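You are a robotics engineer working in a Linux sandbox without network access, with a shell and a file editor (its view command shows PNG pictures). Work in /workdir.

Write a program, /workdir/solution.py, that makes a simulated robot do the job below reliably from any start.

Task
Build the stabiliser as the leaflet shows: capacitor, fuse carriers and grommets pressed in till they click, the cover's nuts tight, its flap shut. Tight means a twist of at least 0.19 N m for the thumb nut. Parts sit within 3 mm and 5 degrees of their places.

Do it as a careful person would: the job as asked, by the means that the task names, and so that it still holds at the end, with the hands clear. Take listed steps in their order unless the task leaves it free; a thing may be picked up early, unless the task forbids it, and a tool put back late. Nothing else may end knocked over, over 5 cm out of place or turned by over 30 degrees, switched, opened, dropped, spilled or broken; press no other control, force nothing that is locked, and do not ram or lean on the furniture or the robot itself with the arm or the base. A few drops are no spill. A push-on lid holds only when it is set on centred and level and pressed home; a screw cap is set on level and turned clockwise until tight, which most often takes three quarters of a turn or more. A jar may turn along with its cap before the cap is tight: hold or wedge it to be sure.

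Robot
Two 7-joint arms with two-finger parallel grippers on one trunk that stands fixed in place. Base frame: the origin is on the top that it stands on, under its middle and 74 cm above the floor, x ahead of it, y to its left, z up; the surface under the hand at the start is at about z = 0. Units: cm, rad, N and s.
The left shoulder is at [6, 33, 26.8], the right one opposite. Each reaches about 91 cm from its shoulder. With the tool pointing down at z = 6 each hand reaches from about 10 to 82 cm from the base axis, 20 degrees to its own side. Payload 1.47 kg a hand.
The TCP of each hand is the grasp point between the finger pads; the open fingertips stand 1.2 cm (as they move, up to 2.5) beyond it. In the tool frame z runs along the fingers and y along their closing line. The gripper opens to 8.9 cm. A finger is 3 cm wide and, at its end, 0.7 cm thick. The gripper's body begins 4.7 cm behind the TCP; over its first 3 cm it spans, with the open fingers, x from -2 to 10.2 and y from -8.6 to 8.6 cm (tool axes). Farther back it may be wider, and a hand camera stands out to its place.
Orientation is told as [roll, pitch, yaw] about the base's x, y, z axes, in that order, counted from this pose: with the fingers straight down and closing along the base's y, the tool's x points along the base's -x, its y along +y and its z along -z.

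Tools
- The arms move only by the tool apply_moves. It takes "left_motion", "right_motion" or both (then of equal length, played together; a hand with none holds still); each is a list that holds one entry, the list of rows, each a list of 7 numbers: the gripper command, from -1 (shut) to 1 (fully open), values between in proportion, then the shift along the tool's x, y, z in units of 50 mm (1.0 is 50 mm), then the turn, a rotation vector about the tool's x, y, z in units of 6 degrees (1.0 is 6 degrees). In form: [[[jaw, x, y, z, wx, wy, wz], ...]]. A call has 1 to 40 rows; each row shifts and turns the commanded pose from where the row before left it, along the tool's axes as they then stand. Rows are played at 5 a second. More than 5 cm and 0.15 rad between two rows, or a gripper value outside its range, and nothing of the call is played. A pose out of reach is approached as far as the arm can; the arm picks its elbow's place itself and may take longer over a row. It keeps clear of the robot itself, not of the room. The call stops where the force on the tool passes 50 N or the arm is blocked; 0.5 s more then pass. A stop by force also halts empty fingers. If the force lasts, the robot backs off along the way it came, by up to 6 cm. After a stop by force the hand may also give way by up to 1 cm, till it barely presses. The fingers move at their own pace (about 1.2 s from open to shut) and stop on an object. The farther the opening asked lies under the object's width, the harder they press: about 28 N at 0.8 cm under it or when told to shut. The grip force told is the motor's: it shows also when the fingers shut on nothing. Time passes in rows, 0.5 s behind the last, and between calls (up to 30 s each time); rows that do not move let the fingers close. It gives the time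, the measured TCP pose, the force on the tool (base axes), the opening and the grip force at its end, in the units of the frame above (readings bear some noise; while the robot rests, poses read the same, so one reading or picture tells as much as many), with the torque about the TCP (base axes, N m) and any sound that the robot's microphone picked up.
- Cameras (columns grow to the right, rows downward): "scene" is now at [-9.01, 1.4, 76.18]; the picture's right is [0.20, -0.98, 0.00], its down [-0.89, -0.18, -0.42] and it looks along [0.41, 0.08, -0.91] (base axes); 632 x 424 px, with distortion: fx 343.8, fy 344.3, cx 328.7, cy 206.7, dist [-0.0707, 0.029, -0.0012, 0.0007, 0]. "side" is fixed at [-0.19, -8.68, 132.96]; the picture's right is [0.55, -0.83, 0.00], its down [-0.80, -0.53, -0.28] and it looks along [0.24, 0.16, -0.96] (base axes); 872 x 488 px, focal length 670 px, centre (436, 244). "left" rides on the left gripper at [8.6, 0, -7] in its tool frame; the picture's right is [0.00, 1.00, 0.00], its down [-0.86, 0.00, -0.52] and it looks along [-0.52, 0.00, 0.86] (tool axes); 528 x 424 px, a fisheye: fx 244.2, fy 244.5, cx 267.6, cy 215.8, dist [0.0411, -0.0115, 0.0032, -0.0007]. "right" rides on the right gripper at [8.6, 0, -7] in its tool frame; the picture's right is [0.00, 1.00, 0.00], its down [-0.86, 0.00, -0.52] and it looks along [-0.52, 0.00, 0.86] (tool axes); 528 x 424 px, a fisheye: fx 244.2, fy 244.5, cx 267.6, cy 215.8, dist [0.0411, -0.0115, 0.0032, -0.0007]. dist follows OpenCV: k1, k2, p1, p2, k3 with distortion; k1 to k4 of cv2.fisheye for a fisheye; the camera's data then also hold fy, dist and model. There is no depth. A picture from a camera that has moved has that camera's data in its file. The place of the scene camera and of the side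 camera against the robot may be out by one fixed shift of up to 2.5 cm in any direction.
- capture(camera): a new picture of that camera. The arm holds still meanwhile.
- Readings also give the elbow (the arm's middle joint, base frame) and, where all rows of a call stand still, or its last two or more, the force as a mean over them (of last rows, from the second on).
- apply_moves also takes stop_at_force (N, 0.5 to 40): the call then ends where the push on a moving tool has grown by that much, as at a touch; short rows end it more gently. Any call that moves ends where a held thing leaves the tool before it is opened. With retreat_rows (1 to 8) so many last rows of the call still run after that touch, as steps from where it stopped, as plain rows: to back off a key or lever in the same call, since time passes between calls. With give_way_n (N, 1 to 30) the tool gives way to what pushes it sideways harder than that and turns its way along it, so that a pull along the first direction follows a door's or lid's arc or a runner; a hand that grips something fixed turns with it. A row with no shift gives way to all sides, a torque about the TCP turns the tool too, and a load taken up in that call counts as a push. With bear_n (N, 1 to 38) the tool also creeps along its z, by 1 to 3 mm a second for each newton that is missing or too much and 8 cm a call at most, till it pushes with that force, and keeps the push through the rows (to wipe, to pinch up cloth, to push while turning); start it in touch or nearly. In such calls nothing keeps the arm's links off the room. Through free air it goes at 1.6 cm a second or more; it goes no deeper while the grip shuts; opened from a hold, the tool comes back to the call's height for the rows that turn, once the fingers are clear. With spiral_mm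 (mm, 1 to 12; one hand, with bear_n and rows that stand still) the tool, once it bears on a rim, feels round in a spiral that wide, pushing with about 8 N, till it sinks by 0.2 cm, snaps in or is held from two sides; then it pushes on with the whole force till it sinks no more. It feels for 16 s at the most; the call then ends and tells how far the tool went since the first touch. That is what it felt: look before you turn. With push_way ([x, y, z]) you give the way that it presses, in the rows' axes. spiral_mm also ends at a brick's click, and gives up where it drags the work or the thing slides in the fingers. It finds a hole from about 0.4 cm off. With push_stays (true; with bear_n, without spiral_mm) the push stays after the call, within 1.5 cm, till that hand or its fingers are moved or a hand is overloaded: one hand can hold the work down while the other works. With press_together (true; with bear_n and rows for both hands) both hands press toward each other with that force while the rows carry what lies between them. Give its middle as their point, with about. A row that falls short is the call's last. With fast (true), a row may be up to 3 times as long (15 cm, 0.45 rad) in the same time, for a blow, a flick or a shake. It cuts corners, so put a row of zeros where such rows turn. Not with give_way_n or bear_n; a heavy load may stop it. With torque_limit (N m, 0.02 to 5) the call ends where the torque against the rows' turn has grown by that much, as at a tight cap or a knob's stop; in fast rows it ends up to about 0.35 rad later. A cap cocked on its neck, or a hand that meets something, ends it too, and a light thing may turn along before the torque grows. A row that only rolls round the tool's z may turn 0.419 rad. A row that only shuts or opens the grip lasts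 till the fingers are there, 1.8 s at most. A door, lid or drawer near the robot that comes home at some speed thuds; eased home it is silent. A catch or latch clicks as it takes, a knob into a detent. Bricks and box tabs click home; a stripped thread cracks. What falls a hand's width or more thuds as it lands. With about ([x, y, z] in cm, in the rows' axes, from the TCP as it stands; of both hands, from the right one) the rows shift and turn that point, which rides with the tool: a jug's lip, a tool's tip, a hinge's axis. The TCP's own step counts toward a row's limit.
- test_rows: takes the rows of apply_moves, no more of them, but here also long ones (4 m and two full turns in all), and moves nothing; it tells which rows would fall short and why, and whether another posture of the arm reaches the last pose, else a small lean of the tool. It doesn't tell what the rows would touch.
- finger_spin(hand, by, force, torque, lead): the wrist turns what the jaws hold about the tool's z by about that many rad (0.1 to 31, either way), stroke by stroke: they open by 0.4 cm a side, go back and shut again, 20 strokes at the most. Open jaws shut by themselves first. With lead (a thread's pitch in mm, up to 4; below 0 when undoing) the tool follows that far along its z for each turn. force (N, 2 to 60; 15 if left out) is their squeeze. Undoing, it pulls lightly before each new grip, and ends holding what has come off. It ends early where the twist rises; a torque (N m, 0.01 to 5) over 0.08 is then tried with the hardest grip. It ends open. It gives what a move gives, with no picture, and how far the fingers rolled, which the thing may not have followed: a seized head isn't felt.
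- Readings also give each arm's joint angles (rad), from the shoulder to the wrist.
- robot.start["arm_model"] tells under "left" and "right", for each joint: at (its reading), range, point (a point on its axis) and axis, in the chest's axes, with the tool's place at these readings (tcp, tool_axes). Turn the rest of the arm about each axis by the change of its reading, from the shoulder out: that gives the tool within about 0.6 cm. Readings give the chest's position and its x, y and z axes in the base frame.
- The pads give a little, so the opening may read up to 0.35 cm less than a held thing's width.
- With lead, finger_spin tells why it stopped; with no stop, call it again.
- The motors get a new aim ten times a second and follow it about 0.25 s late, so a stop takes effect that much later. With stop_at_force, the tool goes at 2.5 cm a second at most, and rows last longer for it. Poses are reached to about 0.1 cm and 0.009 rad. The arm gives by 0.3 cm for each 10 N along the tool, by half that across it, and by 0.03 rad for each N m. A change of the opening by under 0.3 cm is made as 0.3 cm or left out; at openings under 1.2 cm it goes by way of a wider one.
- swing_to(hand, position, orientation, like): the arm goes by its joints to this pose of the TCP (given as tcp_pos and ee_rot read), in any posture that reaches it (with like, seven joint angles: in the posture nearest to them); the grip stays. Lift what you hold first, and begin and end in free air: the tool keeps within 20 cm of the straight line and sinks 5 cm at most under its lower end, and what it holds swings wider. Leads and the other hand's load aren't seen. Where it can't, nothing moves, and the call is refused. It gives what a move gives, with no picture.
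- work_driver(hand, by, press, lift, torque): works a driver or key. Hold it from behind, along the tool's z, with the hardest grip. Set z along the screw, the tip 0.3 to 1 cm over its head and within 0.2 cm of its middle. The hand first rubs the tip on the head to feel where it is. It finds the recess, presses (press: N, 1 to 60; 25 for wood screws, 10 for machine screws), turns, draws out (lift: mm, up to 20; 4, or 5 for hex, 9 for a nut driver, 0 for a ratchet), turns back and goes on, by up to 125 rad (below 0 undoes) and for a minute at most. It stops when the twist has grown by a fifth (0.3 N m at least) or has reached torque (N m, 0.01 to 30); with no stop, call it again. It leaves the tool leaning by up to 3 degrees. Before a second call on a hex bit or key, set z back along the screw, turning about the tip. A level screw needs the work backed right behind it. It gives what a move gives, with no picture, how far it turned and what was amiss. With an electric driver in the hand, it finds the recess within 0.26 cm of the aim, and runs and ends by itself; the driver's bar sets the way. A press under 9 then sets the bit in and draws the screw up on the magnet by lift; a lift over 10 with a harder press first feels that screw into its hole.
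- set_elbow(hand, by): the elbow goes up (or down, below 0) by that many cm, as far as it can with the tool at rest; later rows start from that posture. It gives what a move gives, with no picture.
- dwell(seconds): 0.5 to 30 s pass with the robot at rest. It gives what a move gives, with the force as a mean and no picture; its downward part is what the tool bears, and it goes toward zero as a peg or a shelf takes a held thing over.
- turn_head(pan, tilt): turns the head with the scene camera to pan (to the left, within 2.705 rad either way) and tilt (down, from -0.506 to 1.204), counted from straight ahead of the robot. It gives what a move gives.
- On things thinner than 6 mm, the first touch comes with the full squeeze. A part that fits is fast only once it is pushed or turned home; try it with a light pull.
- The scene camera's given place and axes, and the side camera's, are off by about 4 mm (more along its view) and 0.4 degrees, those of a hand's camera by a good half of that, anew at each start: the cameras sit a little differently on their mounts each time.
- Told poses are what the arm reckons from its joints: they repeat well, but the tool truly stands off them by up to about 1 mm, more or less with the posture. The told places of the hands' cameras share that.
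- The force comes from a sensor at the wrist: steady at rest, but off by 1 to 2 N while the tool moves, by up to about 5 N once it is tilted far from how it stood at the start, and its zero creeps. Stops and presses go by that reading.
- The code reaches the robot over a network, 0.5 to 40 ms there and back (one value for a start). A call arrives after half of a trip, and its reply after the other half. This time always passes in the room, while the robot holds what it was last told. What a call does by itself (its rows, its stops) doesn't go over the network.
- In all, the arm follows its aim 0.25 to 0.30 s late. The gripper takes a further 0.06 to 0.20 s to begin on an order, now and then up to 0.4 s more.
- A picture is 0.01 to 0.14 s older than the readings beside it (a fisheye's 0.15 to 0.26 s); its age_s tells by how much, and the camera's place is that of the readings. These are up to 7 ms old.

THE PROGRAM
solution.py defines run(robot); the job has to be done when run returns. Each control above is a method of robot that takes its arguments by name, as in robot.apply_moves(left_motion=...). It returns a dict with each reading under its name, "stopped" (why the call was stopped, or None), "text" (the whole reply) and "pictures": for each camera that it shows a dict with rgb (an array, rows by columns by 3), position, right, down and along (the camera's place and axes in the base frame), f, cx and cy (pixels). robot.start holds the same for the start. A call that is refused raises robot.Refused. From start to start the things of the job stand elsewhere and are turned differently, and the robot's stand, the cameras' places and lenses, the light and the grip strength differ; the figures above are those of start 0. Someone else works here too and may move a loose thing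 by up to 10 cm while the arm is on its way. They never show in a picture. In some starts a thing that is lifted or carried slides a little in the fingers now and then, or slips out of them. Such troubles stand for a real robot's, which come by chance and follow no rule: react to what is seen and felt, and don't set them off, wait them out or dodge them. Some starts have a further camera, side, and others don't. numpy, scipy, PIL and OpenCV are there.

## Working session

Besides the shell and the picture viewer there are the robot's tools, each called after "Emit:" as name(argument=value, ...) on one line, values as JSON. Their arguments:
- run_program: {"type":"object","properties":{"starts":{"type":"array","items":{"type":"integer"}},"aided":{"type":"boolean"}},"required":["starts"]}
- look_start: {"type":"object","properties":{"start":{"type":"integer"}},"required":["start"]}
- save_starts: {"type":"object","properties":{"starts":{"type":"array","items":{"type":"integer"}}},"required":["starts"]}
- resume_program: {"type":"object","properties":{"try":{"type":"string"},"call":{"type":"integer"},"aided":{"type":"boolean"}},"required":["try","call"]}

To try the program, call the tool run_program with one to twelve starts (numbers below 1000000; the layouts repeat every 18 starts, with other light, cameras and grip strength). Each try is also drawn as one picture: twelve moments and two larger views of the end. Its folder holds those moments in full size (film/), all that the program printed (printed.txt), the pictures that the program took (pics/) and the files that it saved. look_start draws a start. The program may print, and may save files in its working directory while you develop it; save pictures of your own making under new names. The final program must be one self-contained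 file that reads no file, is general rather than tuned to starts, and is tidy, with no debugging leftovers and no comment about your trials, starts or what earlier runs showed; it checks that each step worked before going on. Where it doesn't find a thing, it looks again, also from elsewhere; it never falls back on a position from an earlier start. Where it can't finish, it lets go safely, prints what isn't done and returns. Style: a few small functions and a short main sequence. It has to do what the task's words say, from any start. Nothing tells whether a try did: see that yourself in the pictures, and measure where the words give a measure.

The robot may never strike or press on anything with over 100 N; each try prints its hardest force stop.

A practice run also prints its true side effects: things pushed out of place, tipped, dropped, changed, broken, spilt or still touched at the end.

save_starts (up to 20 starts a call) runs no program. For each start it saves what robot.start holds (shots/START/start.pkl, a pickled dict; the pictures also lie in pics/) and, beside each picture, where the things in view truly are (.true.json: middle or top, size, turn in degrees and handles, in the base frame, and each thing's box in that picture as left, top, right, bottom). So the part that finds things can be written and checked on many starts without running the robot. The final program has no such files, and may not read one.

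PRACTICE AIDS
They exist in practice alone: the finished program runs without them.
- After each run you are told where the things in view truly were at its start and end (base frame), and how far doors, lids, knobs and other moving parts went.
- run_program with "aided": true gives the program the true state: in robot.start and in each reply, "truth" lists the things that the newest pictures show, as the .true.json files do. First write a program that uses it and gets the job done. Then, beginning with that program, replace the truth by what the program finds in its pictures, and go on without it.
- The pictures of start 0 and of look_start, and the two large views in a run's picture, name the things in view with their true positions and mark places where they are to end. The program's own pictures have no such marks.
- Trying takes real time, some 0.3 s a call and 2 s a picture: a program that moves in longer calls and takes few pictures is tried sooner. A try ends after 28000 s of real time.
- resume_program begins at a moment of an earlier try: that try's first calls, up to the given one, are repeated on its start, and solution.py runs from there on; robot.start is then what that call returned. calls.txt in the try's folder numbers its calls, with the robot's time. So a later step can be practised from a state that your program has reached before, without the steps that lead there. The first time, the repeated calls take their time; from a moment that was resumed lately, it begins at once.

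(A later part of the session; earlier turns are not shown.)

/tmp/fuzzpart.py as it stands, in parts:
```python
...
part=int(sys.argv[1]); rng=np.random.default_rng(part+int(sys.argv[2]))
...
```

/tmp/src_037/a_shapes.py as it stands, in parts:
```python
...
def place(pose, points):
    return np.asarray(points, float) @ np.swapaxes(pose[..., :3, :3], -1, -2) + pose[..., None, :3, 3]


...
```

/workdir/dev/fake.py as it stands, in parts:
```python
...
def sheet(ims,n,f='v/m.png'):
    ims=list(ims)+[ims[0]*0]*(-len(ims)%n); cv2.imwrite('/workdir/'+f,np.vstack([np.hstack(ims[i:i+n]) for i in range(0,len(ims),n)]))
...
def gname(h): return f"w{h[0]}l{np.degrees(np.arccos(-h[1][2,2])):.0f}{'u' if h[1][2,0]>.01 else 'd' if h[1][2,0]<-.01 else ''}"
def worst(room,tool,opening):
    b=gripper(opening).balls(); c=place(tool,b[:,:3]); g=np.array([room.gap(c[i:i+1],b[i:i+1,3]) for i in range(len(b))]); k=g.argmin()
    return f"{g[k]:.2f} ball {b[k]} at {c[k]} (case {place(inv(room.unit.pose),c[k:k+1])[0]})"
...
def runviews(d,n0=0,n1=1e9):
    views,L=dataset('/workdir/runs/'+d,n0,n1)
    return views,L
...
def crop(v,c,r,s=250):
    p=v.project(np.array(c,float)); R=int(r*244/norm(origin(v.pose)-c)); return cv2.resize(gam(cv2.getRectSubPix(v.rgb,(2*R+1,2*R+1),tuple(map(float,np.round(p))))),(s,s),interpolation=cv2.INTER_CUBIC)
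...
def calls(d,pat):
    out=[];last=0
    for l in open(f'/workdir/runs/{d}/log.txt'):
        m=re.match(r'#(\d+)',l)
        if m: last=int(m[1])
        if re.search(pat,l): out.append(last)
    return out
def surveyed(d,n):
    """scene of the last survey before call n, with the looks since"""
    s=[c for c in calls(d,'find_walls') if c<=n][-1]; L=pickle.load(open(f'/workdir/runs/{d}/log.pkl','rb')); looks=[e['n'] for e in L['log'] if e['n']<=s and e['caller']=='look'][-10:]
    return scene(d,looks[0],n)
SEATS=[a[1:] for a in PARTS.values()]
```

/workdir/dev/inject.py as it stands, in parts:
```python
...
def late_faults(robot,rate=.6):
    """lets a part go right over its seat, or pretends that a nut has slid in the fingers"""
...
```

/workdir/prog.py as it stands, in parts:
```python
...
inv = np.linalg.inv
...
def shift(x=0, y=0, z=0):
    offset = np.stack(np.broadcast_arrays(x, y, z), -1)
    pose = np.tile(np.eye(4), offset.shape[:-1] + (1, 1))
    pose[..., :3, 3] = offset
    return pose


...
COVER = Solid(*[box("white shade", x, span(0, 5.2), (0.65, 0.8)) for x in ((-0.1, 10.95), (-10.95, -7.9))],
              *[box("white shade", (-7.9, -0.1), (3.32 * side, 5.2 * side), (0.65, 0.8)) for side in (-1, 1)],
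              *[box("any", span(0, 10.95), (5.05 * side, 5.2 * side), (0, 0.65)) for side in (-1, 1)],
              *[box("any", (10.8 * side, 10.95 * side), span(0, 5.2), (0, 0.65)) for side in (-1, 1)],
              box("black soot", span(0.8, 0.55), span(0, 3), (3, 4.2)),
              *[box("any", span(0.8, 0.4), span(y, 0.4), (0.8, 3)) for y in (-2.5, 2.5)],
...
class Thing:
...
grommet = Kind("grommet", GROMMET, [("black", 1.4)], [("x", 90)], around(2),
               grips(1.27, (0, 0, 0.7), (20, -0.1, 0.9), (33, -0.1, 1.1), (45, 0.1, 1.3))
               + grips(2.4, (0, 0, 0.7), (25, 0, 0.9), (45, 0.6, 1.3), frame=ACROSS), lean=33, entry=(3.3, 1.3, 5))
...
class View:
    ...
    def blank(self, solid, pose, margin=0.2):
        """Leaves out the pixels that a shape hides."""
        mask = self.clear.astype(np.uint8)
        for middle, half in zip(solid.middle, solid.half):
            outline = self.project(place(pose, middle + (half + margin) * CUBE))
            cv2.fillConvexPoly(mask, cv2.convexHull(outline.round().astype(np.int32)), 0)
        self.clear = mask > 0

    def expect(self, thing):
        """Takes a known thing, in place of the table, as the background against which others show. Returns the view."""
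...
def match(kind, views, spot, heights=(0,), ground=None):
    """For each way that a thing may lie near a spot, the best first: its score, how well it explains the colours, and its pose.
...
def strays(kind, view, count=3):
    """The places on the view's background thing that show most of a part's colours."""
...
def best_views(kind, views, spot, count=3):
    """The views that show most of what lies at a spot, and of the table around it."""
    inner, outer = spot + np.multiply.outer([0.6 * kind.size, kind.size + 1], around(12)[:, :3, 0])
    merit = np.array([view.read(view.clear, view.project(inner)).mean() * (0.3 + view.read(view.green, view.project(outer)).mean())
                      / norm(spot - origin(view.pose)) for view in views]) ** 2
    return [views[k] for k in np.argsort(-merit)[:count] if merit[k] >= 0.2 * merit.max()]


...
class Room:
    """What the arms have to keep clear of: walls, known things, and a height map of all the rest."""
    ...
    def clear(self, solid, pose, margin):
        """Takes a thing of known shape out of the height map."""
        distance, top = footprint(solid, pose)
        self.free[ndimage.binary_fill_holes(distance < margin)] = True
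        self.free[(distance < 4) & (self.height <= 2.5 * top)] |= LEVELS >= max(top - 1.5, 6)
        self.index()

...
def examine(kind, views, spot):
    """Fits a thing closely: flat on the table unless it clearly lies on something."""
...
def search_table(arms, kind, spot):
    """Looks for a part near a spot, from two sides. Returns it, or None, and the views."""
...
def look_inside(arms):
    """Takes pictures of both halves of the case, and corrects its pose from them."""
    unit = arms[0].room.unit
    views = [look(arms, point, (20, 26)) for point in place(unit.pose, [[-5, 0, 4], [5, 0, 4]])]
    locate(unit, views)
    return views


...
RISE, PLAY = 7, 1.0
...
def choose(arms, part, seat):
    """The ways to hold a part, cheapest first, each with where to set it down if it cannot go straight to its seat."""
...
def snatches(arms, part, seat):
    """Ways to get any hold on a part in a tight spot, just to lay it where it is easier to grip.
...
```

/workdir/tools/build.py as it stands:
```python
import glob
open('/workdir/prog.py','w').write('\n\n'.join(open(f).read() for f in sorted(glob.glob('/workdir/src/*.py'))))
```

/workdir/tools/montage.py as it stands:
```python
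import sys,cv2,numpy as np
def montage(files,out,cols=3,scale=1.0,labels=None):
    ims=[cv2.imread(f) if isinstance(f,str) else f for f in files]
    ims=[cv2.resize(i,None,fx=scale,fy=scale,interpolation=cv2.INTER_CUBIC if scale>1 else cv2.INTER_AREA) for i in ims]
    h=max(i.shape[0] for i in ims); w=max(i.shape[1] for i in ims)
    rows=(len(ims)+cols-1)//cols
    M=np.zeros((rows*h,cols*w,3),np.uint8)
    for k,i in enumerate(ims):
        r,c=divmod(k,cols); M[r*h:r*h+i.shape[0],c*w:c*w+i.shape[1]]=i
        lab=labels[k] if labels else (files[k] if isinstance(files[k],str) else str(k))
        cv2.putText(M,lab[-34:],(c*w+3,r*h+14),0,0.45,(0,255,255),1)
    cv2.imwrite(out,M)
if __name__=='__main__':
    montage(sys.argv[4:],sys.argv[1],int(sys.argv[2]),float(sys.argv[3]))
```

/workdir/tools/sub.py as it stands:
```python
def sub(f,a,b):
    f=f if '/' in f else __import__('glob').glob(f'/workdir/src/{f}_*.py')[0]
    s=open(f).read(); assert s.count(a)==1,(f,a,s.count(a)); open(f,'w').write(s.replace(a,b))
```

```bash
cd /workdir; PYTHONPATH=tools python - <<'E'
from sub import sub
sub('g', '''    if kind is not cover:
        searches.insert(0 if room.setbacks % 2 and near is None else (merits > 0.4).sum() or 1, functools.partial(search_case, arms, kind))
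''','''    searches.insert(0 if room.setbacks % 2 and near is None else (merits > 0.4).sum() or 1, functools.partial(search_case, arms, kind))
''')
sub('g','''    room, unit = arms[0].room, arms[0].room.unit
    views = [view.expect(unit) for view in look_inside(arms)]
    for view, (other, seat)''','''    room, unit = arms[0].room, arms[0].room.unit
    if kind is cover:
        return search_table(arms, kind, unit.centre + [0, 0, 4])
    views = [view.expect(unit) for view in look_inside(arms)]
    for view, (other, seat)''')
E
python tools/build.py; cat > tools/late_solution.py <<'E'
import sys; sys.path[:0]=['/workdir','/workdir/dev']
import debug, inject
def run(robot): debug.run(robot, before=lambda r: inject.late_faults(r, dict(capacitor=.15, carrier=.15, grommet=.15, cover=1, nut=.3)))
E
cp tools/late_solution.py solution.py; cat > /tmp/t2.py <<'E'
from fake import *
for d in ('037_start4000','037_start4002','037_start4003','037_start4007'):
    n=calls(d,'no cover is')[0]
    room,arms,vs=surveyed(d,n)
    vs=vs[:10]; unit=room.unit
    for v in vs: v.expect(unit)
    spot=unit.centre+[0,0,4]
    th=examine(cover,best_views(cover,vs,spot,2),spot); room.clear(COVER,th.pose,.9)
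    ways=choose(arms,th,unit.pose@shift(z=5.95))
    print(d,[(round(c,1),a.side,gname(h),t is None) for c,a,h,t in ways])
E
tools/py /tmp/t2.py
```

```text
037_start4000 [(np.float64(0.3), 'left', 'w1.08l0', True), (np.float64(0.5), 'right', 'w1.08l0', True), (np.float64(0.7), 'left', 'w1.08l0', True), (np.float64(0.8), 'right', 'w1.08l20d', True)]
037_start4002 [(np.float64(0.7), 'right', 'w1.08l20d', True), (np.float64(0.8), 'left', 'w1.08l20u', True), (np.float64(0.9), 'left', 'w1.08l0', True), (np.float64(1.3), 'left', 'w1.08l20d', True)]
037_start4003 [(np.float64(0.3), 'right', 'w1.08l0', True), (np.float64(0.3), 'left', 'w1.08l0', True), (np.float64(0.6), 'right', 'w1.08l20u', True), (np.float64(0.7), 'left', 'w1.08l0', True)]
037_start4007 [(np.float64(0.3), 'left', 'w1.08l0', True), (np.float64(0.3), 'right', 'w1.08l0', True), (np.float64(0.6), 'left', 'w1.08l20u', True), (np.float64(0.6), 'right', 'w1.08l20u', True)]
```

Emit:
run_program(starts=[4008,4009,4010,4011,4012,4013,4014,4015], aided=true)

```text
start 4008: the program ran to its end; ended at 1093 s after 435 calls; force stops 0; side effects: none; picture: runs/038_start4008/film.png
truly, at the start (base frame, cm): stabiliser case middle [32.5, 6.6, 4.1], turned -97.0 degrees; painted cover middle [31.1, -32.6, 3.3], turned 102.0 degrees; capacitor middle [42.2, 1.5, 2.3], turned -19.0 degrees; fuse carrier middle [40.5, 24.5, 1.0], turned -108.0 degrees; fuse carrier middle [51.3, 22.3, 1.0], turned -16.0 degrees; cable grommet middle [32.6, -8.4, 1.2], turned -80.0 degrees; cable grommet middle [18.9, 14.4, 1.2], turned 131.0 degrees; thumb nut middle [47.8, 5.0, 0.7], turned 32.0 degrees; thumb nut middle [41.2, -13.1, 0.7], turned 99.0 degrees; fuse flap middle [36.0, -36.1, 6.1],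 turned to 109.9 degrees (shut 0.0, open 110.0); stripper plate middle [35.6, 40.0, 0.5], turned -90.0 degrees; punch holder middle [45.1, 45.0, 2.8], turned -90.0 degrees; leaflet middle [66.8, 6.2, 13.3], turned -86.0 degrees; die plate middle [26.6, 40.0, 0.7], turned -90.0 degrees
truly, at the end (base frame, cm): stabiliser case middle [32.5, 6.6, 4.1], turned -97.0 degrees; painted cover middle [32.6, 6.7, 8.0], turned 173.0 degrees; capacitor middle [33.1, -0.3, 3.1], turned 38.0 degrees; fuse carrier middle [32.8, 8.7, 4.2], turned 83.0 degrees; fuse carrier middle [33.2, 12.7, 4.1], turned 83.0 degrees; cable grommet middle [27.5, 5.8, 4.5], turned -97.0 degrees; cable grommet middle [26.9, 1.2, 4.5], turned -97.0 degrees; thumb nut middle [31.4, -2.9, 7.6], turned 13.0 degrees; thumb nut middle [33.6, 16.2, 7.6], turned 178.0 degrees
truly, parts that move: fuse flap turns from 0 (shut) to 110 (open) degrees: 109.9 at the start, -0 to 115 on the way, -0 at the end

start 4009: the program ran to its end; ended at 1638 s after 940 calls; force stops 0; side effects: none; picture: runs/038_start4009/film.png
truly, at the start (base frame, cm): stabiliser case middle [19.2, 6.7, 4.1], turned 103.0 degrees; painted cover middle [26.4, -24.0, 3.2], turned 1.0 degrees; capacitor middle [28.4, 29.9, 2.3], turned 170.0 degrees; fuse carrier middle [34.9, -11.2, 1.0], turned -160.0 degrees; fuse carrier middle [38.3, -3.2, 1.0], turned 19.0 degrees; cable grommet middle [23.8, 29.2, 1.2], turned 14.0 degrees; cable grommet middle [30.3, 37.8, 1.2], turned 75.0 degrees; thumb nut middle [36.9, 7.8, 0.7], turned -29.0 degrees; thumb nut middle [43.2, -42.5, 0.7], turned 124.0 degrees; punch holder middle [40.1, 50.0, 2.8], turned -90.0 degrees; leaflet middle [58.7,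 4.4, 13.3], turned -93.0 degrees; stripper plate middle [30.6, 45.0, 0.5], turned -90.0 degrees; fuse flap middle [21.6, -27.9, 5.8], turned to 110.7 degrees (shut 0.0, open 110.0); die plate middle [21.6, 45.0, 0.7], turned -90.0 degrees; leaflet middle [57.4, 65.0, 13.3], turned -90.0 degrees
truly, at the end (base frame, cm): stabiliser case middle [23.1, 6.9, 4.1], turned 126.0 degrees; painted cover middle [26.4, -24.0, 3.2], turned 1.0 degrees; capacitor middle [17.9, 11.5, 3.1], turned 77.0 degrees; fuse carrier middle [24.4, 5.2, 4.1], turned -54.0 degrees; fuse carrier middle [28.4, -0.2, 2.6], turned -51.0 degrees; cable grommet middle [23.8, 29.2, 1.2], turned 14.0 degrees; cable grommet middle [30.3, 37.8, 1.2], turned 75.0 degrees; thumb nut middle [36.9, 7.8, 0.7], turned -29.0 degrees; thumb nut middle [43.2, -42.5, 0.7], turned 124.0 degrees
truly, parts that move: fuse flap turns from 0 (shut) to 110 (open) degrees: 110.7 at the start, 110.7 to 110.7 on the way, 110.7 at the end

start 4010: the program ran to its end; ended at 1441 s after 647 calls; force stops 0; side effects: none; picture: runs/038_start4010/film.png
truly, at the start (base frame, cm): stabiliser case middle [20.3, -11.1, 4.1], turned 4.0 degrees; painted cover middle [33.1, -38.1, 2.9], turned 92.0 degrees; capacitor middle [37.3, 5.8, 2.3], turned -100.0 degrees; fuse carrier middle [45.0, 32.5, 1.0], turned 46.0 degrees; fuse carrier middle [16.7, 10.1, 1.0], turned 13.0 degrees; cable grommet middle [25.7, 9.5, 1.2], turned 164.0 degrees; cable grommet middle [32.4, 5.1, 1.2], turned 140.0 degrees; thumb nut middle [49.2, -26.1, 0.7], turned -33.0 degrees; thumb nut middle [43.6, -10.6, 0.7], turned -23.0 degrees; leaflet middle [60.7, -1.5, 13.3], turned -92.0 degrees; punch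 holder middle [45.1, 45.0, 2.8], turned -90.0 degrees; stripper plate middle [35.6, 40.0, 0.5], turned -90.0 degrees; die plate middle [26.6, 40.0, 0.7], turned -90.0 degrees; fuse flap middle [37.3, -43.3, 4.4], turned to 115.0 degrees (shut 0.0, open 110.0)
truly, at the end (base frame, cm): stabiliser case middle [28.3, -7.0, 4.1], turned 3.0 degrees; painted cover middle [28.4, -7.0, 8.0], turned -87.0 degrees; capacitor middle [35.0, -5.2, 3.1], turned -87.0 degrees; fuse carrier middle [22.2, -7.3, 4.1], turned -177.0 degrees; fuse carrier middle [26.2, -7.2, 4.1], turned 3.0 degrees; cable grommet middle [30.0, -11.8, 4.5], turned -177.0 degrees; cable grommet middle [34.6, -11.5, 4.5], turned -177.0 degrees; thumb nut middle [37.9, -6.5, 7.6], turned -14.0 degrees; thumb nut middle [18.7, -7.6, 7.6], turned 53.0 degrees
truly, parts that move: fuse flap turns from 0 (shut) to 110 (open) degrees: 115 at the start, -0 to 115 on the way, -0 at the end

start 4011: the program ran to its end; ended at 2279 s after 1350 calls; force stops 0; side effects: none; picture: runs/038_start4011/film.png
truly, at the start (base frame, cm): stabiliser case middle [24.1, 0.1, 4.1], turned -89.0 degrees; painted cover middle [37.3, -28.5, 2.5], turned -108.0 degrees; capacitor middle [35.4, 9.2, 2.3], turned 113.0 degrees; fuse carrier middle [38.5, 30.8, 1.0], turned -109.0 degrees; fuse carrier middle [36.4, 18.9, 1.0], turned -136.0 degrees; cable grommet middle [17.9, 16.3, 1.2], turned 76.0 degrees; cable grommet middle [10.5, -3.0, 1.2], turned 143.0 degrees; thumb nut middle [43.3, 1.7, 0.7], turned 75.0 degrees; thumb nut middle [46.6, -15.8, 0.7], turned 74.0 degrees; stripper plate middle [35.6, 40.0, 0.5], turned -90.0 degrees; fuse flap middle [35.1, -22.4, 4.9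], turned to 115.0 degrees (shut 0.0, open 110.0); punch holder middle [45.1, 45.0, 2.8], turned -90.0 degrees; die plate middle [26.6, 40.0, 0.7], turned -90.0 degrees; leaflet middle [61.4, -8.0, 13.3], turned -90.0 degrees
truly, at the end (base frame, cm): stabiliser case middle [27.4, 7.4, 4.1], turned -90.0 degrees; painted cover middle [37.3, -28.5, 2.5], turned -108.0 degrees; capacitor middle [28.9, 0.6, 3.1], turned 77.0 degrees; fuse carrier middle [27.5, 9.5, 4.1], turned -90.0 degrees; fuse carrier middle [27.4, 13.5, 4.1], turned -90.0 degrees; cable grommet middle [22.6, 6.0, 4.5], turned 91.0 degrees; cable grommet middle [24.4, 5.2, 1.5], turned -17.0 degrees; thumb nut middle [49.3, 9.4, 0.7], turned 59.0 degrees; thumb nut middle [46.6, -15.8, 0.7], turned 74.0 degrees
truly, parts that move: fuse flap turns from 0 (shut) to 110 (open) degrees: 115 at the start, 115 to 115 on the way, 115 at the end

start 4012: the program ran to its end; ended at 1365 s after 576 calls; force stops 0; side effects: none; picture: runs/038_start4012/film.png
truly, at the start (base frame, cm): stabiliser case middle [24.8, -12.5, 4.1], turned -14.0 degrees; painted cover middle [26.9, -38.1, 2.6], turned 86.0 degrees; capacitor middle [26.2, 2.1, 2.3], turned 155.0 degrees; fuse carrier middle [29.9, 16.1, 1.0], turned -79.0 degrees; fuse carrier middle [16.3, 14.8, 1.0], turned 18.0 degrees; cable grommet middle [38.4, 19.1, 1.2], turned -87.0 degrees; cable grommet middle [48.2, -20.6, 1.2], turned -63.0 degrees; thumb nut middle [46.0, -43.0, 0.7], turned -61.0 degrees; thumb nut middle [43.9, -22.4, 0.7], turned 14.0 degrees; fuse flap middle [30.5, -43.4, 5.0], turned to 115.0 degrees (shut 0.0, open 110.0); stripper plate middle [35.6, 30.0, 0.5], turned -90.0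 degrees; leaflet middle [65.0, -9.4, 13.3], turned -83.0 degrees; punch holder middle [45.1, 35.0, 2.8], turned -90.0 degrees; die plate middle [26.6, 30.0, 0.7], turned -90.0 degrees
truly, at the end (base frame, cm): stabiliser case middle [28.5, -12.7, 4.1], turned -35.0 degrees; painted cover middle [28.5, -12.7, 8.0], turned -125.0 degrees; capacitor middle [34.9, -15.5, 3.1], turned -148.0 degrees; fuse carrier middle [26.8, -11.5, 4.1], turned -35.0 degrees; fuse carrier middle [23.6, -9.2, 4.2], turned -35.0 degrees; cable grommet middle [26.8, -17.5, 4.5], turned -35.0 degrees; cable grommet middle [30.6, -20.2, 4.5], turned -36.0 degrees; thumb nut middle [20.7, -7.2, 7.6], turned -45.0 degrees; thumb nut middle [36.3, -18.3, 7.6], turned -12.0 degrees
truly, parts that move: fuse flap turns from 0 (shut) to 110 (open) degrees: 115 at the start, -0 to 115 on the way, -0 at the end

start 4013: the program ran to its end; ended at 1277 s after 512 calls; force stops 0; side effects: none; picture: runs/038_start4013/film.png
truly, at the start (base frame, cm): stabiliser case middle [34.8, -12.6, 4.1], turned -92.0 degrees; painted cover middle [31.2, -44.5, 2.8], turned 108.0 degrees; capacitor middle [25.8, 3.3, 2.3], turned 39.0 degrees; fuse carrier middle [25.1, -9.4, 1.0], turned -43.0 degrees; fuse carrier middle [3.9, 23.9, 1.0], turned 90.0 degrees; cable grommet middle [11.9, 0.9, 1.2], turned 128.0 degrees; cable grommet middle [35.4, 5.3, 1.2], turned -49.0 degrees; thumb nut middle [0.8, -18.7, 0.7], turned 101.0 degrees; thumb nut middle [28.8, -39.0, 0.7], turned 162.0 degrees; leaflet middle [56.1, 0.9, 13.3], turned -96.0 degrees; fuse flap middle [36.7, -48.3, 4.4], turned to 115.0 degrees (shut 0.0, open 110.0)
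truly, at the end (base frame, cm): stabiliser case middle [34.8, -12.5, 4.1], turned -92.0 degrees; painted cover middle [34.9, -12.5, 8.0], turned 179.0 degrees; capacitor middle [36.1, -19.3, 3.1], turned -22.0 degrees; fuse carrier middle [35.0, -10.4, 4.1], turned 88.0 degrees; fuse carrier middle [35.1, -6.4, 4.1], turned 88.0 degrees; cable grommet middle [29.9, -13.8, 4.5], turned 89.0 degrees; cable grommet middle [29.8, -18.4, 4.5], turned -92.0 degrees; thumb nut middle [35.1, -2.9, 7.6], turned 67.0 degrees; thumb nut middle [34.6, -22.1, 7.6], turned -152.0 degrees
truly, parts that move: fuse flap turns from 0 (shut) to 110 (open) degrees: 115 at the start, -0 to 115 on the way, -0 at the end

start 4014: the program ran to its end; ended at 1242 s after 496 calls; force stops 0; side effects: none; picture: runs/038_start4014/film.png
truly, at the start (base frame, cm): stabiliser case middle [29.7, 15.8, 4.1], turned -96.0 degrees; painted cover middle [26.4, -23.3, 3.3], turned -98.0 degrees; capacitor middle [30.5, 32.0, 2.3], turned -99.0 degrees; fuse carrier middle [21.2, 38.6, 1.0], turned -146.0 degrees; fuse carrier middle [37.7, 13.3, 1.0], turned -37.0 degrees; cable grommet middle [15.1, 10.0, 1.2], turned 45.0 degrees; cable grommet middle [44.1, -0.6, 1.2], turned -75.0 degrees; thumb nut middle [35.4, -2.3, 0.7], turned 5.0 degrees; thumb nut middle [19.6, 7.4, 0.7], turned -75.0 degrees; stripper plate middle [35.6, 50.0, 0.5], turned -90.0 degrees; die plate middle [26.6, 50.0, 0.7], turned -90.0 degrees; leaflet middle [64.8, 18.7, 13.3], turned -87.0 degrees; punch holder middle [45.1, 55.0, 2.8], turned -90.0 degrees; fuse flap middle [23.0, -17.6, 4.7], turned to 112.6 degrees (shut 0.0, open 110.0)
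truly, at the end (base frame, cm): stabiliser case middle [29.5, 7.8, 4.1], turned -97.0 degrees; painted cover middle [29.5, 7.7, 8.0], turned 174.0 degrees; capacitor middle [30.1, 0.9, 3.1], turned 127.0 degrees; fuse carrier middle [29.7, 9.9, 4.1], turned 83.0 degrees; fuse carrier middle [30.2, 13.9, 4.1], turned -97.0 degrees; cable grommet middle [24.5, 7.0, 4.5], turned 84.0 degrees; cable grommet middle [23.9, 2.4, 4.5], turned -97.0 degrees; thumb nut middle [28.4, -1.7, 7.6], turned -109.0 degrees; thumb nut middle [30.6, 17.3, 7.6], turned -76.0 degrees
truly, parts that move: fuse flap turns from 0 (shut) to 110 (open) degrees: 112.6 at the start, -0 to 115 on the way, -0 at the end

start 4015: the program ran to its end; ended at 1197 s after 490 calls; force stops 0; side effects: none; picture: runs/038_start4015/film.png
truly, at the start (base frame, cm): stabiliser case middle [25.0, 11.9, 4.1], turned 56.0 degrees; painted cover middle [47.2, -28.6, 2.1], turned 139.0 degrees; capacitor middle [31.6, 33.3, 2.3], turned -72.0 degrees; fuse carrier middle [43.1, 8.2, 1.0], turned 51.0 degrees; fuse carrier middle [36.7, 4.9, 1.0], turned -4.0 degrees; cable grommet middle [6.2, 19.9, 1.2], turned 73.0 degrees; cable grommet middle [42.3, 40.4, 1.2], turned 170.0 degrees; thumb nut middle [43.0, -3.8, 0.7], turned -87.0 degrees; thumb nut middle [51.7, -2.3, 0.7], turned -95.0 degrees; punch holder middle [45.1, 55.0, 2.8], turned -90.0 degrees; stripper plate middle [35.6, 50.0, 0.5], turned -90.0 degrees; die plate middle [26.6, 50.0, 0.7], turned -90.0 degrees; leaflet middle [64.7, 13.9, 13.3], turned -89.0 degrees; leaflet middle [62.5, 70.0, 13.3], turned -90.0 degrees; fuse flap middle [53.6, -29.0, 4.4], turned to 114.1 degrees (shut 0.0, open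 110.0)
truly, at the end (base frame, cm): stabiliser case middle [25.0, 11.8, 4.1], turned 56.0 degrees; painted cover middle [25.0, 11.8, 8.0], turned -34.0 degrees; capacitor middle [27.7, 18.2, 3.1], turned -19.0 degrees; fuse carrier middle [23.9, 10.0, 4.1], turned 56.0 degrees; fuse carrier middle [21.6, 6.7, 4.1], turned 56.0 degrees; cable grommet middle [29.8, 10.2, 4.5], turned -124.0 degrees; cable grommet middle [32.4, 14.0, 4.5], turned 56.0 degrees; thumb nut middle [19.7, 3.8, 7.6], turned -135.0 degrees; thumb nut middle [30.4, 19.7, 7.6], turned -89.0 degrees
truly, parts that move: fuse flap turns from 0 (shut) to 110 (open) degrees: 114.1 at the start, -0 to 115 on the way, -0 at the end
```

```bash
cd /workdir; tools/lg 038 1800
```

```text
#### 038_start4008
press_in capacitor call 4;o 1.35 b0.13 +
press_in fuse carrier call 91;o 0.67 +;push
press_in fuse carrier call 147;o 0.63 +
press_in grommet call 191;o 2.63 x0.11 +
press_in grommet call 220;o 1.46 +
put_on cover call 246;DROP u=drop0.9
incase [-0.08  0.68  9.56];o -0.02 +
screw_on thumb nut call 326;o 1.21 b1.17 s0.63 +
screw_on thumb nut call 391;o 1.29 b1.17 s0.58 +
shut_flap  call 424;== END call 435 mem 347;

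#### 038_start4009
press_in capacitor call 4;MOVE;o 0.19 +
press_in fuse carrier call 130;o 1.06 b0.61 +
press_in fuse carrier call 178;DROP u=drop0.7
sits False;incase none;!no fuse carrier is to be seen<find;sits False;incase none;!no fuse carrier is to be seen<find;sits False;incase none;!no fuse carrier is to be seen<find;sits False;!nw x2;incase none;!no fuse carrier is to be seen<find;sits False;incase none;!no fuse carrier is to be seen<find;sits False;incase none;!no fuse carrier is to be seen<find;sits False;incase none;!NoWay no arm can get there<first_of;snatch 9.9;!the fuse carrier has moved<pick;sits False;incase none;!no fuse carrier is to be seen<find;sits False;incase none;!nw x2;!no fuse carrier is to be seen<find;sits False;incase none;!no fuse carrier is to be seen<find;Stopped: no fuse carrier is to be seen. Not done: fuse carrier 2, grommet 1, grommet 2, cover, thumb nut 1, thumb nut 2, flap.;== END call 940 mem 354;

#### 038_start4010
press_in capacitor call 4;MOVE;o 1.41 b1.40 s0.15 +
press_in fuse carrier call 133;o 0.61 +
press_in fuse carrier call 180;o 1.11 b0.64 +
press_in grommet call 228;!the fingers missed the grommet<grasp;sits False;incase none;o 2.71 x0.52 +
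inspect  call 318
press_in grommet call 324;DROP u=pressed0.3;o 1.40 +
sits True;push
inspect  call 394
put_on cover call 400;DROP u=drop0.6
incase [-0.1   0.73  9.59];o 0.02 +
screw_on thumb nut call 478;o 1.11 b1.06 s0.50 +
screw_on thumb nut call 545;!the fingers met something<grasp;sits False;incase none;o 0.63 +
shut_flap  call 634;== END call 647 mem 434;

#### 038_start4011
press_in capacitor call 4;!the part slipped<take;sits False;incase none;!the capacitor has moved<pick;sits False;!the capacitor has moved<pick;sits False;incase none;!the capacitor has moved<pick;sits False;!NoWay no arm can get there<first_of;snatch 3.8;incase none;!no capacitor is to be seen<find;sits False;incase none;DROP u=drop0.5
sits True;push
inspect  call 428
press_in fuse carrier call 434;o 0.65 +
press_in fuse carrier call 478;!the fuse carrier sits askew in the fingers<check_hold;!the part slipped<take;sits False;o 1.18 b1.18 s0.64 +
inspect  call 602
press_in grommet call 608;REF it found no way there; no x2;!the part slipped<take;sits False;incase [ 1.96 -2.8   1.83];!NoWay no arm can get there<first_of;snatch inf;!NoWay no arm can get there<first_of;sits False;o 1.42 +
inspect  call 737
press_in grommet call 743;incase [ 1.99 -2.93  1.65];!NoWay no arm can get there<first_of;snatch inf;!NoWay no arm can get there<first_of;sits False;incase [ 1.93 -2.76  1.94];!NoWay no arm can get there<first_of;snatch inf;!NoWay no arm can get there<first_of;sits False;incase [ 2.01 -2.87  1.76];!NoWay no arm can get there<first_of;snatch inf;!NoWay no arm can get there<first_of;sits False;incase [ 1.84 -2.73  2.19];!NoWay no arm can get there<first_of;snatch inf;!NoWay no arm can get there<first_of;sits False;incase [ 1.99 -2.94  1.73];!NoWay no arm can get there<first_of;snatch inf;!NoWay no arm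 can get there<first_of;sits False;incase [ 1.95 -2.81  1.82];!NoWay no arm can get there<first_of;snatch inf;!NoWay no arm can get there<first_of;MOVE;sits False;incase [ 2.   -2.79  1.92];!NoWay no arm can get there<first_of;snatch inf;!NoWay no arm can get there<first_of;sits False;incase [ 2.04 -2.82  1.88];!NoWay no arm can get there<first_of;snatch inf;!NoWay no arm can get there<first_of;MOVE;sits False;incase [ 2.12 -2.97  1.71];!NoWay no arm can get there<first_of;snatch inf;!NoWay no arm can get there<first_of;sits False;incase [ 2.11 -3.05  1.67];!NoWay no arm can get there<first_of;snatch inf;!NoWay no arm can get there<first_of;sits False;incase [ 2.06 -3.03  1.67];!NoWay no arm can get there<first_of;snatch inf;!NoWay no arm can get there<first_of;Stopped: no arm can get there. Not done: grommet 2, cover, thumb nut 1, thumb nut 2, flap.;== END call 1350 mem 356;

#### 038_start4012
press_in capacitor call 4;MOVE;o 0.27 +
press_in fuse carrier call 130;o 1.21 b0.64 +
press_in fuse carrier call 174;!the fingers missed the fuse carrier<grasp;sits False;incase none;o 1.19 b1.18 s0.68 +
inspect  call 281
press_in grommet call 287;DROP u=drop0.8
sits True;push
inspect  call 356
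press_in grommet call 362;o 3.03 x1.54 +
put_on cover call 391;!nw;DROP u=pressed0.1;o 0.04 +
incase [-0.1   0.7   9.55];o 0.01 +
screw_on thumb nut call 474;o 1.10 b0.54 +
screw_on thumb nut call 535;o 1.11 b0.51 +
shut_flap  call 564;== END call 576 mem 429;

#### 038_start4013
press_in capacitor call 4;o 0.13 +
press_in fuse carrier call 88;o 0.56 +
press_in fuse carrier call 135;!nw x3;REF it found no way there; no;o 0.63 +
press_in grommet call 183;!the part slipped<take;sits False;incase none;o 1.33 +
inspect  call 270
press_in grommet call 276;o 1.62 +
put_on cover call 303;DROP u=drop0.3
incase [0.07 0.72 9.57];o -0.06 +
screw_on thumb nut call 385;!nw;o 0.72 +
screw_on thumb nut call 467;o 1.09 b0.49 +
shut_flap  call 498;!nw x4;== END call 512 mem 414;

#### 038_start4014
press_in capacitor call 4;MOVE;o 1.78 b0.58 +
press_in fuse carrier call 130;o 0.66 +
press_in fuse carrier call 177;!NoWay no arm can get there<first_of;snatch 5.6;o 0.69 +
press_in grommet call 241;o 1.57 +
press_in grommet call 267;o 1.57 +
put_on cover call 294;DROP u=pressed0.5;o -0.07 +
incase [0.   0.64 9.54];o -0.06 +
screw_on thumb nut call 375;o 1.09 b0.87 s0.79 +
screw_on thumb nut call 436;o 1.12 b0.55 +
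shut_flap  call 485;== END call 496 mem 326;

#### 038_start4015
press_in capacitor call 4;o 0.36 +
press_in fuse carrier call 87;o 0.55 +;push
press_in fuse carrier call 125;o 0.58 +
press_in grommet call 169;o 1.44 +
press_in grommet call 215;DROP u=drop0.2
sits True;push
inspect  call 283
put_on cover call 289;DROP u=drop0.5
incase [-0.09  0.69  9.55];o 0.02 +
screw_on thumb nut call 366;o 1.15 b0.58 +
screw_on thumb nut call 427;o 1.17 b0.62 +
shut_flap  call 477;== END call 490 mem 312;
```

```bash
cd /workdir
grep -n "slipped" -B12 runs/038_start4011/log.txt | sed -n 28,45p | cut -c1-200; sed -n '/def gripper/,/^$/p;/def fingertip/,/^$/p' src/a_shapes.py; cat src/a_shapes.py | tail -32
cat > /tmp/t3.py <<'E'
from fake import *
ims=[]
for d,pat in (('038_start4011','INCASE'),('038_start4009','INCASE')):
    ns=calls(d,pat); n=ns[-1] 
    views,L=runviews(d,n-40,n)
    vs=[v for v in views if v.caller=='look'][-4:]
    for v in vs: ims.append(crop(v,place(v.unit,[[0,0,3]])[0],12,400))
sheet(ims,4)
E
tools/py /tmp/t3.py
```

```text
--
731-  refine [0.0s] fuse carrier c=[ 41.01 -11.98   0.97] yaw=117.4 up=[-1.  0.  0.] share=0.75 moved=[ 0. -0. -0.] [0.  0.  0.2] truth [41.0, -11.9, 1.0] yaw 89.0 tilt 90
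732-#509 apply r t=895.0 p=[41.04, -9.72, 7.67] F=[-0.4, -0.6, 0.7] w=5.6    
733-#510 apply r t=897.7 p=[41.05, -9.78, 2.67] F=[-0.7, -0.5, 0.5] w=5.6  {'stop_at_force': 8}  
734-#511 apply r t=899.5 p=[41.04, -9.78, 2.69] F=[-0.7, -0.4, 0.7] w=4.6    
735-#512 apply r t=901.4 p=[41.02, -9.8, 9.73] F=[-0.6, -0.5, -0.1] w=4.6    
736-#513 swing r t=905.7 p=[23.98, 5.38, 15.28] F=[-0.4, -0.5, -0.1] w=4.6 dq=0.06 q=[ 1.24  0.39  0.01  1.75 -0.19  1.57 -0.29]   
737-#514 dwell r t=906.7 p=[23.98, 5.38, 15.27] F=[-0.2, -0.6, 0.0] w=4.6  {'seconds': 0.5}  
738-#515 capture right (1022s)
739-  refine [0.0s] fuse carrier c=[24.02  3.66 13.24] yaw=-89.0 up=[-0. -0.  1.] share=0.41 moved=[ 0.01 -0.01  0.18] [-0.2 -0.   0. ] truth [24.0, 2.7, 13.1] yaw -89.0 tilt 2
740-  TROUBLE Trouble the fuse carrier sits askew in the fingers < ['check_hold', 'offer', 'press_in']
741-#516 apply r t=907.6 p=[23.97, 5.3, 15.98] F=[-0.3, -0.7, 0.0] w=4.6    
742-#517 swing r t=911.0 p=[34.81, -3.05, 10.23] F=[-1.4, -0.6, -0.6] w=2.07 dq=0.80 q=[ 1.46  0.02 -0.52  2.45 -0.59  0.72  1.91]  STOP stopped (right hand): the held thing left the tool; the command
743:  TROUBLE Trouble the part slipped < ['take', 'swing', 'travel']
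--
900-#618 dwell r t=1095.1 p=[33.99, -32.99, 50.01] F=[-0.1, -0.4, 0.0] w=5.6  {'seconds': 0.5}  
901-#619 capture left (1210s)
902-  refine [0.0s] grommet c=[10.53 -3.02  1.2 ] yaw=-36.3 up=[-0. -0.  1.] share=0.79 moved=[0.01 0.02 0.  ] [-0.   0.  -0.7] truth [10.5, -3.0, 1.2] yaw 143.0 tilt 0
def fingertip(opening):
    """How far the fingers reach beyond the TCP."""
    return np.sqrt(5.8 ** 2 - (opening / 2 - 0.8) ** 2) - 3.3

def gripper(opening):
    tip, pad = fingertip(opening), opening / 2
    fingers = [box("black", span(0, x), (side * (pad + near), side * (pad + far)), (tip - back, tip - front))
               for side in (-1, 1)
               for x, near, far, front, back in ((1.5, 0, 0.7, 0, 0.8), (1.5, 0, 1.25, 0.8, 4),
                                                 (1, 0.2, 3, 4, 6.4), (1, 1.3, 4.7, 6, 8.6))]
    return Solid(*fingers,
                 box("white", span(0, 3), span(0, 5.8), (-11, -4.4)), box("white", span(0, 4.3), span(0, 5.5), (-17, -9)),
                 box("white", (-6.6, -2.6), span(0, 2.6), (-13.6, -7.1)),
                 box("black", (6.8, 11.2), span(0, 2.2), (-10.2, -5.8)), box("black", (3, 8.5), span(0, 1.9), (-13.3, -8.5)))
            top, foot = middle + half * (rim + [0, 0, 1]), middle + half * (rim - [0, 0, 1])
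            lines += zip(top, np.roll(top, 1, 0))
            lines += [*zip(foot, np.roll(foot, 1, 0)), *zip(top, foot)] if half[2] > 0.03 or is_round else []
        stops = [np.linspace(a, b, int(norm(a - b) / spacing) + 2) for a, b in lines if norm(a - b) > 0.05]
        return np.vstack([points[:-1] for points in stops]), np.vstack([points[1:] for points in stops])

    def balls(self, least=0.0):
        """Balls (x, y, z, radius) that fill the shape."""
        rows = []
        for middle, half in zip(self.middle, self.half):
            radius = max(half.min(), least)
            room = np.maximum(half - radius, 0)
            steps = [np.linspace(-r, r, int(np.ceil(1.3 * r / radius)) + 1) for r in room]
            rows += [[*(middle + offset), radius] for offset in itertools.product(*steps)]
        return np.array(rows)


def fingertip(opening):
    """How far the fingers reach beyond the TCP."""
    return np.sqrt(5.8 ** 2 - (opening / 2 - 0.8) ** 2) - 3.3


def gripper(opening):
    tip, pad = fingertip(opening), opening / 2
    fingers = [box("black", span(0, x), (side * (pad + near), side * (pad + far)), (tip - back, tip - front))
               for side in (-1, 1)
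               for x, near, far, front, back in ((1.5, 0, 0.7, 0, 0.8), (1.5, 0, 1.25, 0.8, 4),
                                                 (1, 0.2, 3, 4, 6.4), (1, 1.3, 4.7, 6, 8.6))]
    return Solid(*fingers,
                 box("white", span(0, 3), span(0, 5.8), (-11, -4.4)), box("white", span(0, 4.3), span(0, 5.5), (-17, -9)),
                 box("white", (-6.6, -2.6), span(0, 2.6), (-13.6, -7.1)),
                 box("black", (6.8, 11.2), span(0, 2.2), (-10.2, -5.8)), box("black", (3, 8.5), span(0, 1.9), (-13.3, -8.5)))
```

View /workdir/v/m.png

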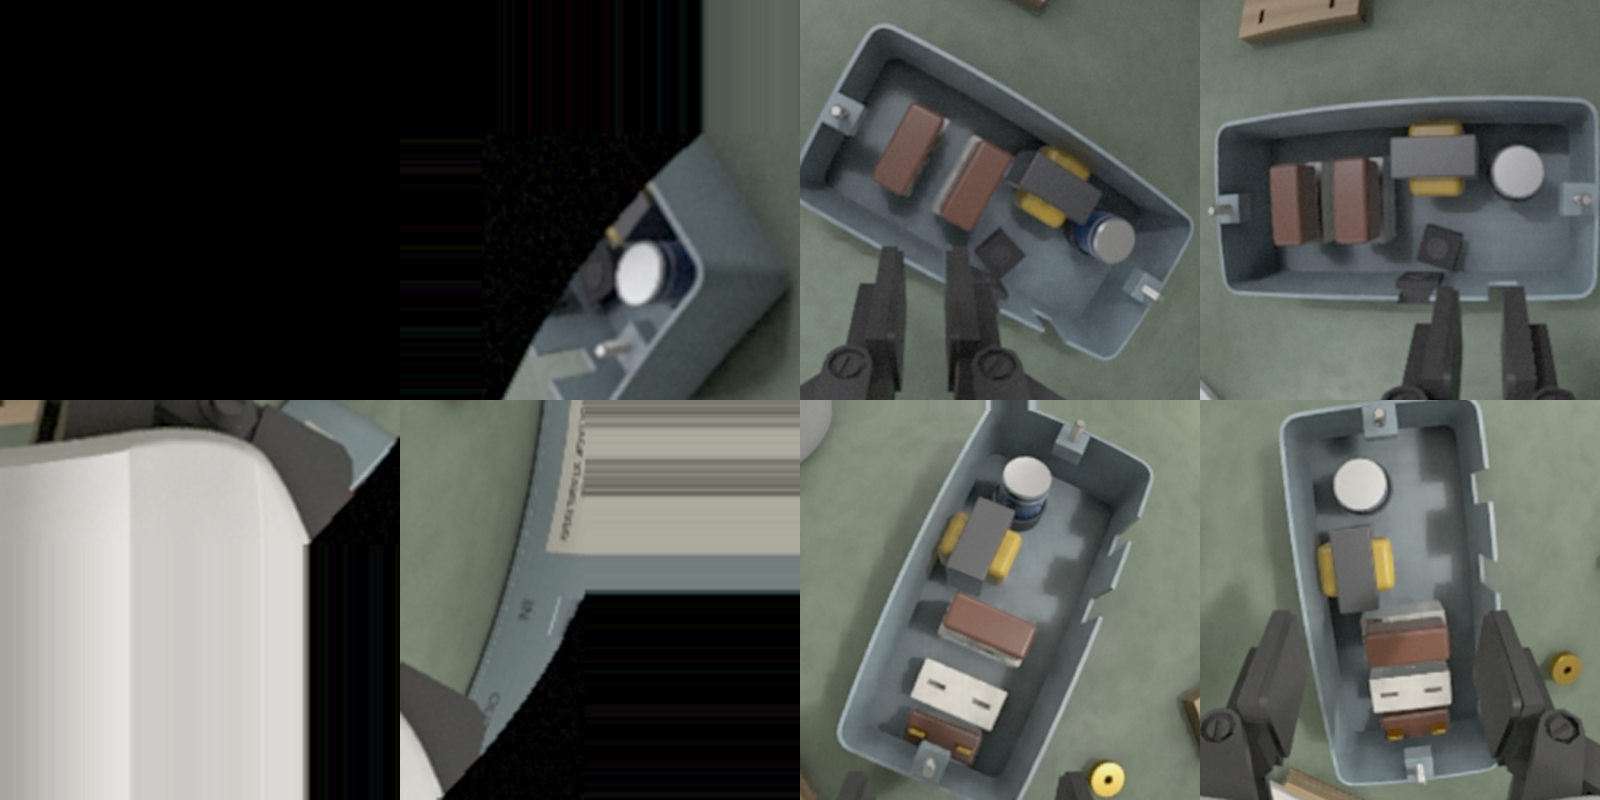

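```bash
cd /workdir; cat > /tmp/t4.py <<'E'
from fake import *
import prog as P, time
d='038_start4011'
n=calls(d,'INCASE .*local')[1]
room,arms,vs=surveyed(d,n); unit=room.unit
views=[v.expect(unit) for v in vs[-2:]]
for view,(other,seat) in itertools.product(views,room.seated.values()):
    if other is grommet: view.blank(grommet.solid,unit.pose@seat,.3)
fits=[match(grommet,views,spot,ground=unit)[0] for view in views for spot in strays(grommet,view)]
_,q,pose=max(fits,key=lambda f:f[0]*max(f[1],0)); part=Thing(grommet,pose,True); print(q,inv(unit.pose)@pose,place(inv(unit.pose),[part.centre]))
room.clear(grommet.solid,pose,.9)
gap=Room.gap
for give in (0,.1,.2,.3,.5):
    Room.gap=lambda s,c,r: gap(s,c,r)+give
    t=time.time(); w=snatches(arms,part,unit.pose@SEATS[4][1]); print(give,[(round(c,1),a.side,round(h[0],2)) for c,a,h,_ in w[:3]],time.time()-t)
    if np.isfinite(w[0][0]):
        Room.gap=gap; T=pose@w[0][2][1]; print(inv(unit.pose)@T, worst(room,T,w[0][2][0]+PLAY))
E
tools/py /tmp/t4.py; cat /tmp/fuzzpart.py
```

```text
0.6917079476749196 [[-0.32 -0.03 -0.95  3.13]
 [-0.94  0.16  0.32 -3.31]
 [ 0.14  0.99 -0.08  1.83]
 [ 0.    0.    0.    1.  ]] [[ 2.   -2.93  1.73]]
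0 [(np.float64(inf), 'left', np.float64(2.94)), (np.float64(inf), 'right', np.float64(2.94)), (np.float64(inf), 'left', np.float64(3.16))] 6.05991005897522
0.1 [(np.float64(inf), 'left', np.float64(2.94)), (np.float64(inf), 'right', np.float64(2.94)), (np.float64(inf), 'left', np.float64(3.16))] 6.135292291641235
0.2 [(np.float64(6.4), 'left', np.float64(2.56)), (np.float64(6.6), 'left', np.float64(2.56)), (np.float64(6.6), 'right', np.float64(2.56))] 6.338835716247559
[[-0.27 -0.96  0.    2.3 ]
 [-0.96  0.27  0.   -1.87]
 [-0.   -0.   -1.    4.04]
 [ 0.    0.    0.    1.  ]] -0.15 ball [ 0.    3.78 -2.58  1.  ] at [23.21  1.37  6.62] (case [-1.34 -0.84  6.62])
0.3 [(np.float64(6.1), 'left', np.float64(2.56)), (np.float64(6.3), 'left', np.float64(2.56)), (np.float64(6.3), 'right', np.float64(2.56))] 6.565298795700073
[[-0.27 -0.96  0.    2.3 ]
 [-0.96  0.27  0.   -1.87]
 [-0.   -0.   -1.    4.04]
 [ 0.    0.    0.    1.  ]] -0.15 ball [ 0.    3.78 -2.58  1.  ] at [23.21  1.37  6.62] (case [-1.34 -0.84  6.62])
0.5 [(np.float64(5.4), 'left', np.float64(2.56)), (np.float64(5.6), 'left', np.float64(2.56)), (np.float64(5.6), 'right', np.float64(2.56))] 8.023075819015503
[[-0.27 -0.96  0.    2.3 ]
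 [-0.96  0.27  0.   -1.87]
 [-0.   -0.   -1.    4.04]
 [ 0.    0.    0.    1.  ]] -0.15 ball [ 0.    3.78 -2.58  1.  ] at [23.21  1.37  6.62] (case [-1.34 -0.84  6.62])
import sys,time
from fake import *
import prog as P
part=int(sys.argv[1]); rng=np.random.default_rng(part+int(sys.argv[2]))
runs=[d.split('/')[-1] for d in sorted(glob.glob('/workdir/runs/029*')+glob.glob('/workdir/runs/032*'))][part::2]
for d in runs:
    n=[c for c in calls(d,'find_walls') if c<=calls(d,'choose')[0]][-1]
    room,arms,vs=surveyed(d,n); room.unit.pose=[e['unit'] for e in pickle.load(open(f'/workdir/runs/{d}/log.pkl','rb'))['log'] if e['caller']=='pick'][0]
    for kind,rest,s in [(capacitor,0,0),(carrier,1,1),(carrier,1,2),(grommet,0,3),(grommet,0,4),(nut,0,6),(nut,0,7)]*1:
        room.unit.kind=FULL[s]; balls=kind.solid.balls()
        for _ in range(3000):
            xy=(rng.uniform(0,30),rng.uniform(-45,45)) if rng.random()<.7 else (rng.uniform(0,60),rng.uniform(-62,45))
            pose=shift(*xy)@turn('z',rng.uniform(-180,180))@kind.rests[rest]
            pts=place(shift(z=3)@pose,balls[:,:3]); low=place(pose,balls[:,:3]); 
            g=min(room.gap(pts,balls[:,3]),(room.tree.query(low)[0]-balls[:,3]).min())
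            if .7<g and not room.in_case(origin(pose)) and all((f.distance(low)-balls[:,3]).min()>1 for f in room.fixtures): break
        thing=Thing(kind,pose); seat=room.unit.pose@SEATS[s][1]; t=time.time()
        w=choose(arms,thing,seat); msg=f'{w[0][0]:.1f}' if w else 'none'
        if not w:
            w=snatches(arms,thing,seat); msg+=f' snatch {w[0][0]:.1f}'
        print(d[-4:],kind.name,thing.centre[:2].round(1),f'gap {g:.1f}',msg,flush=True)
```

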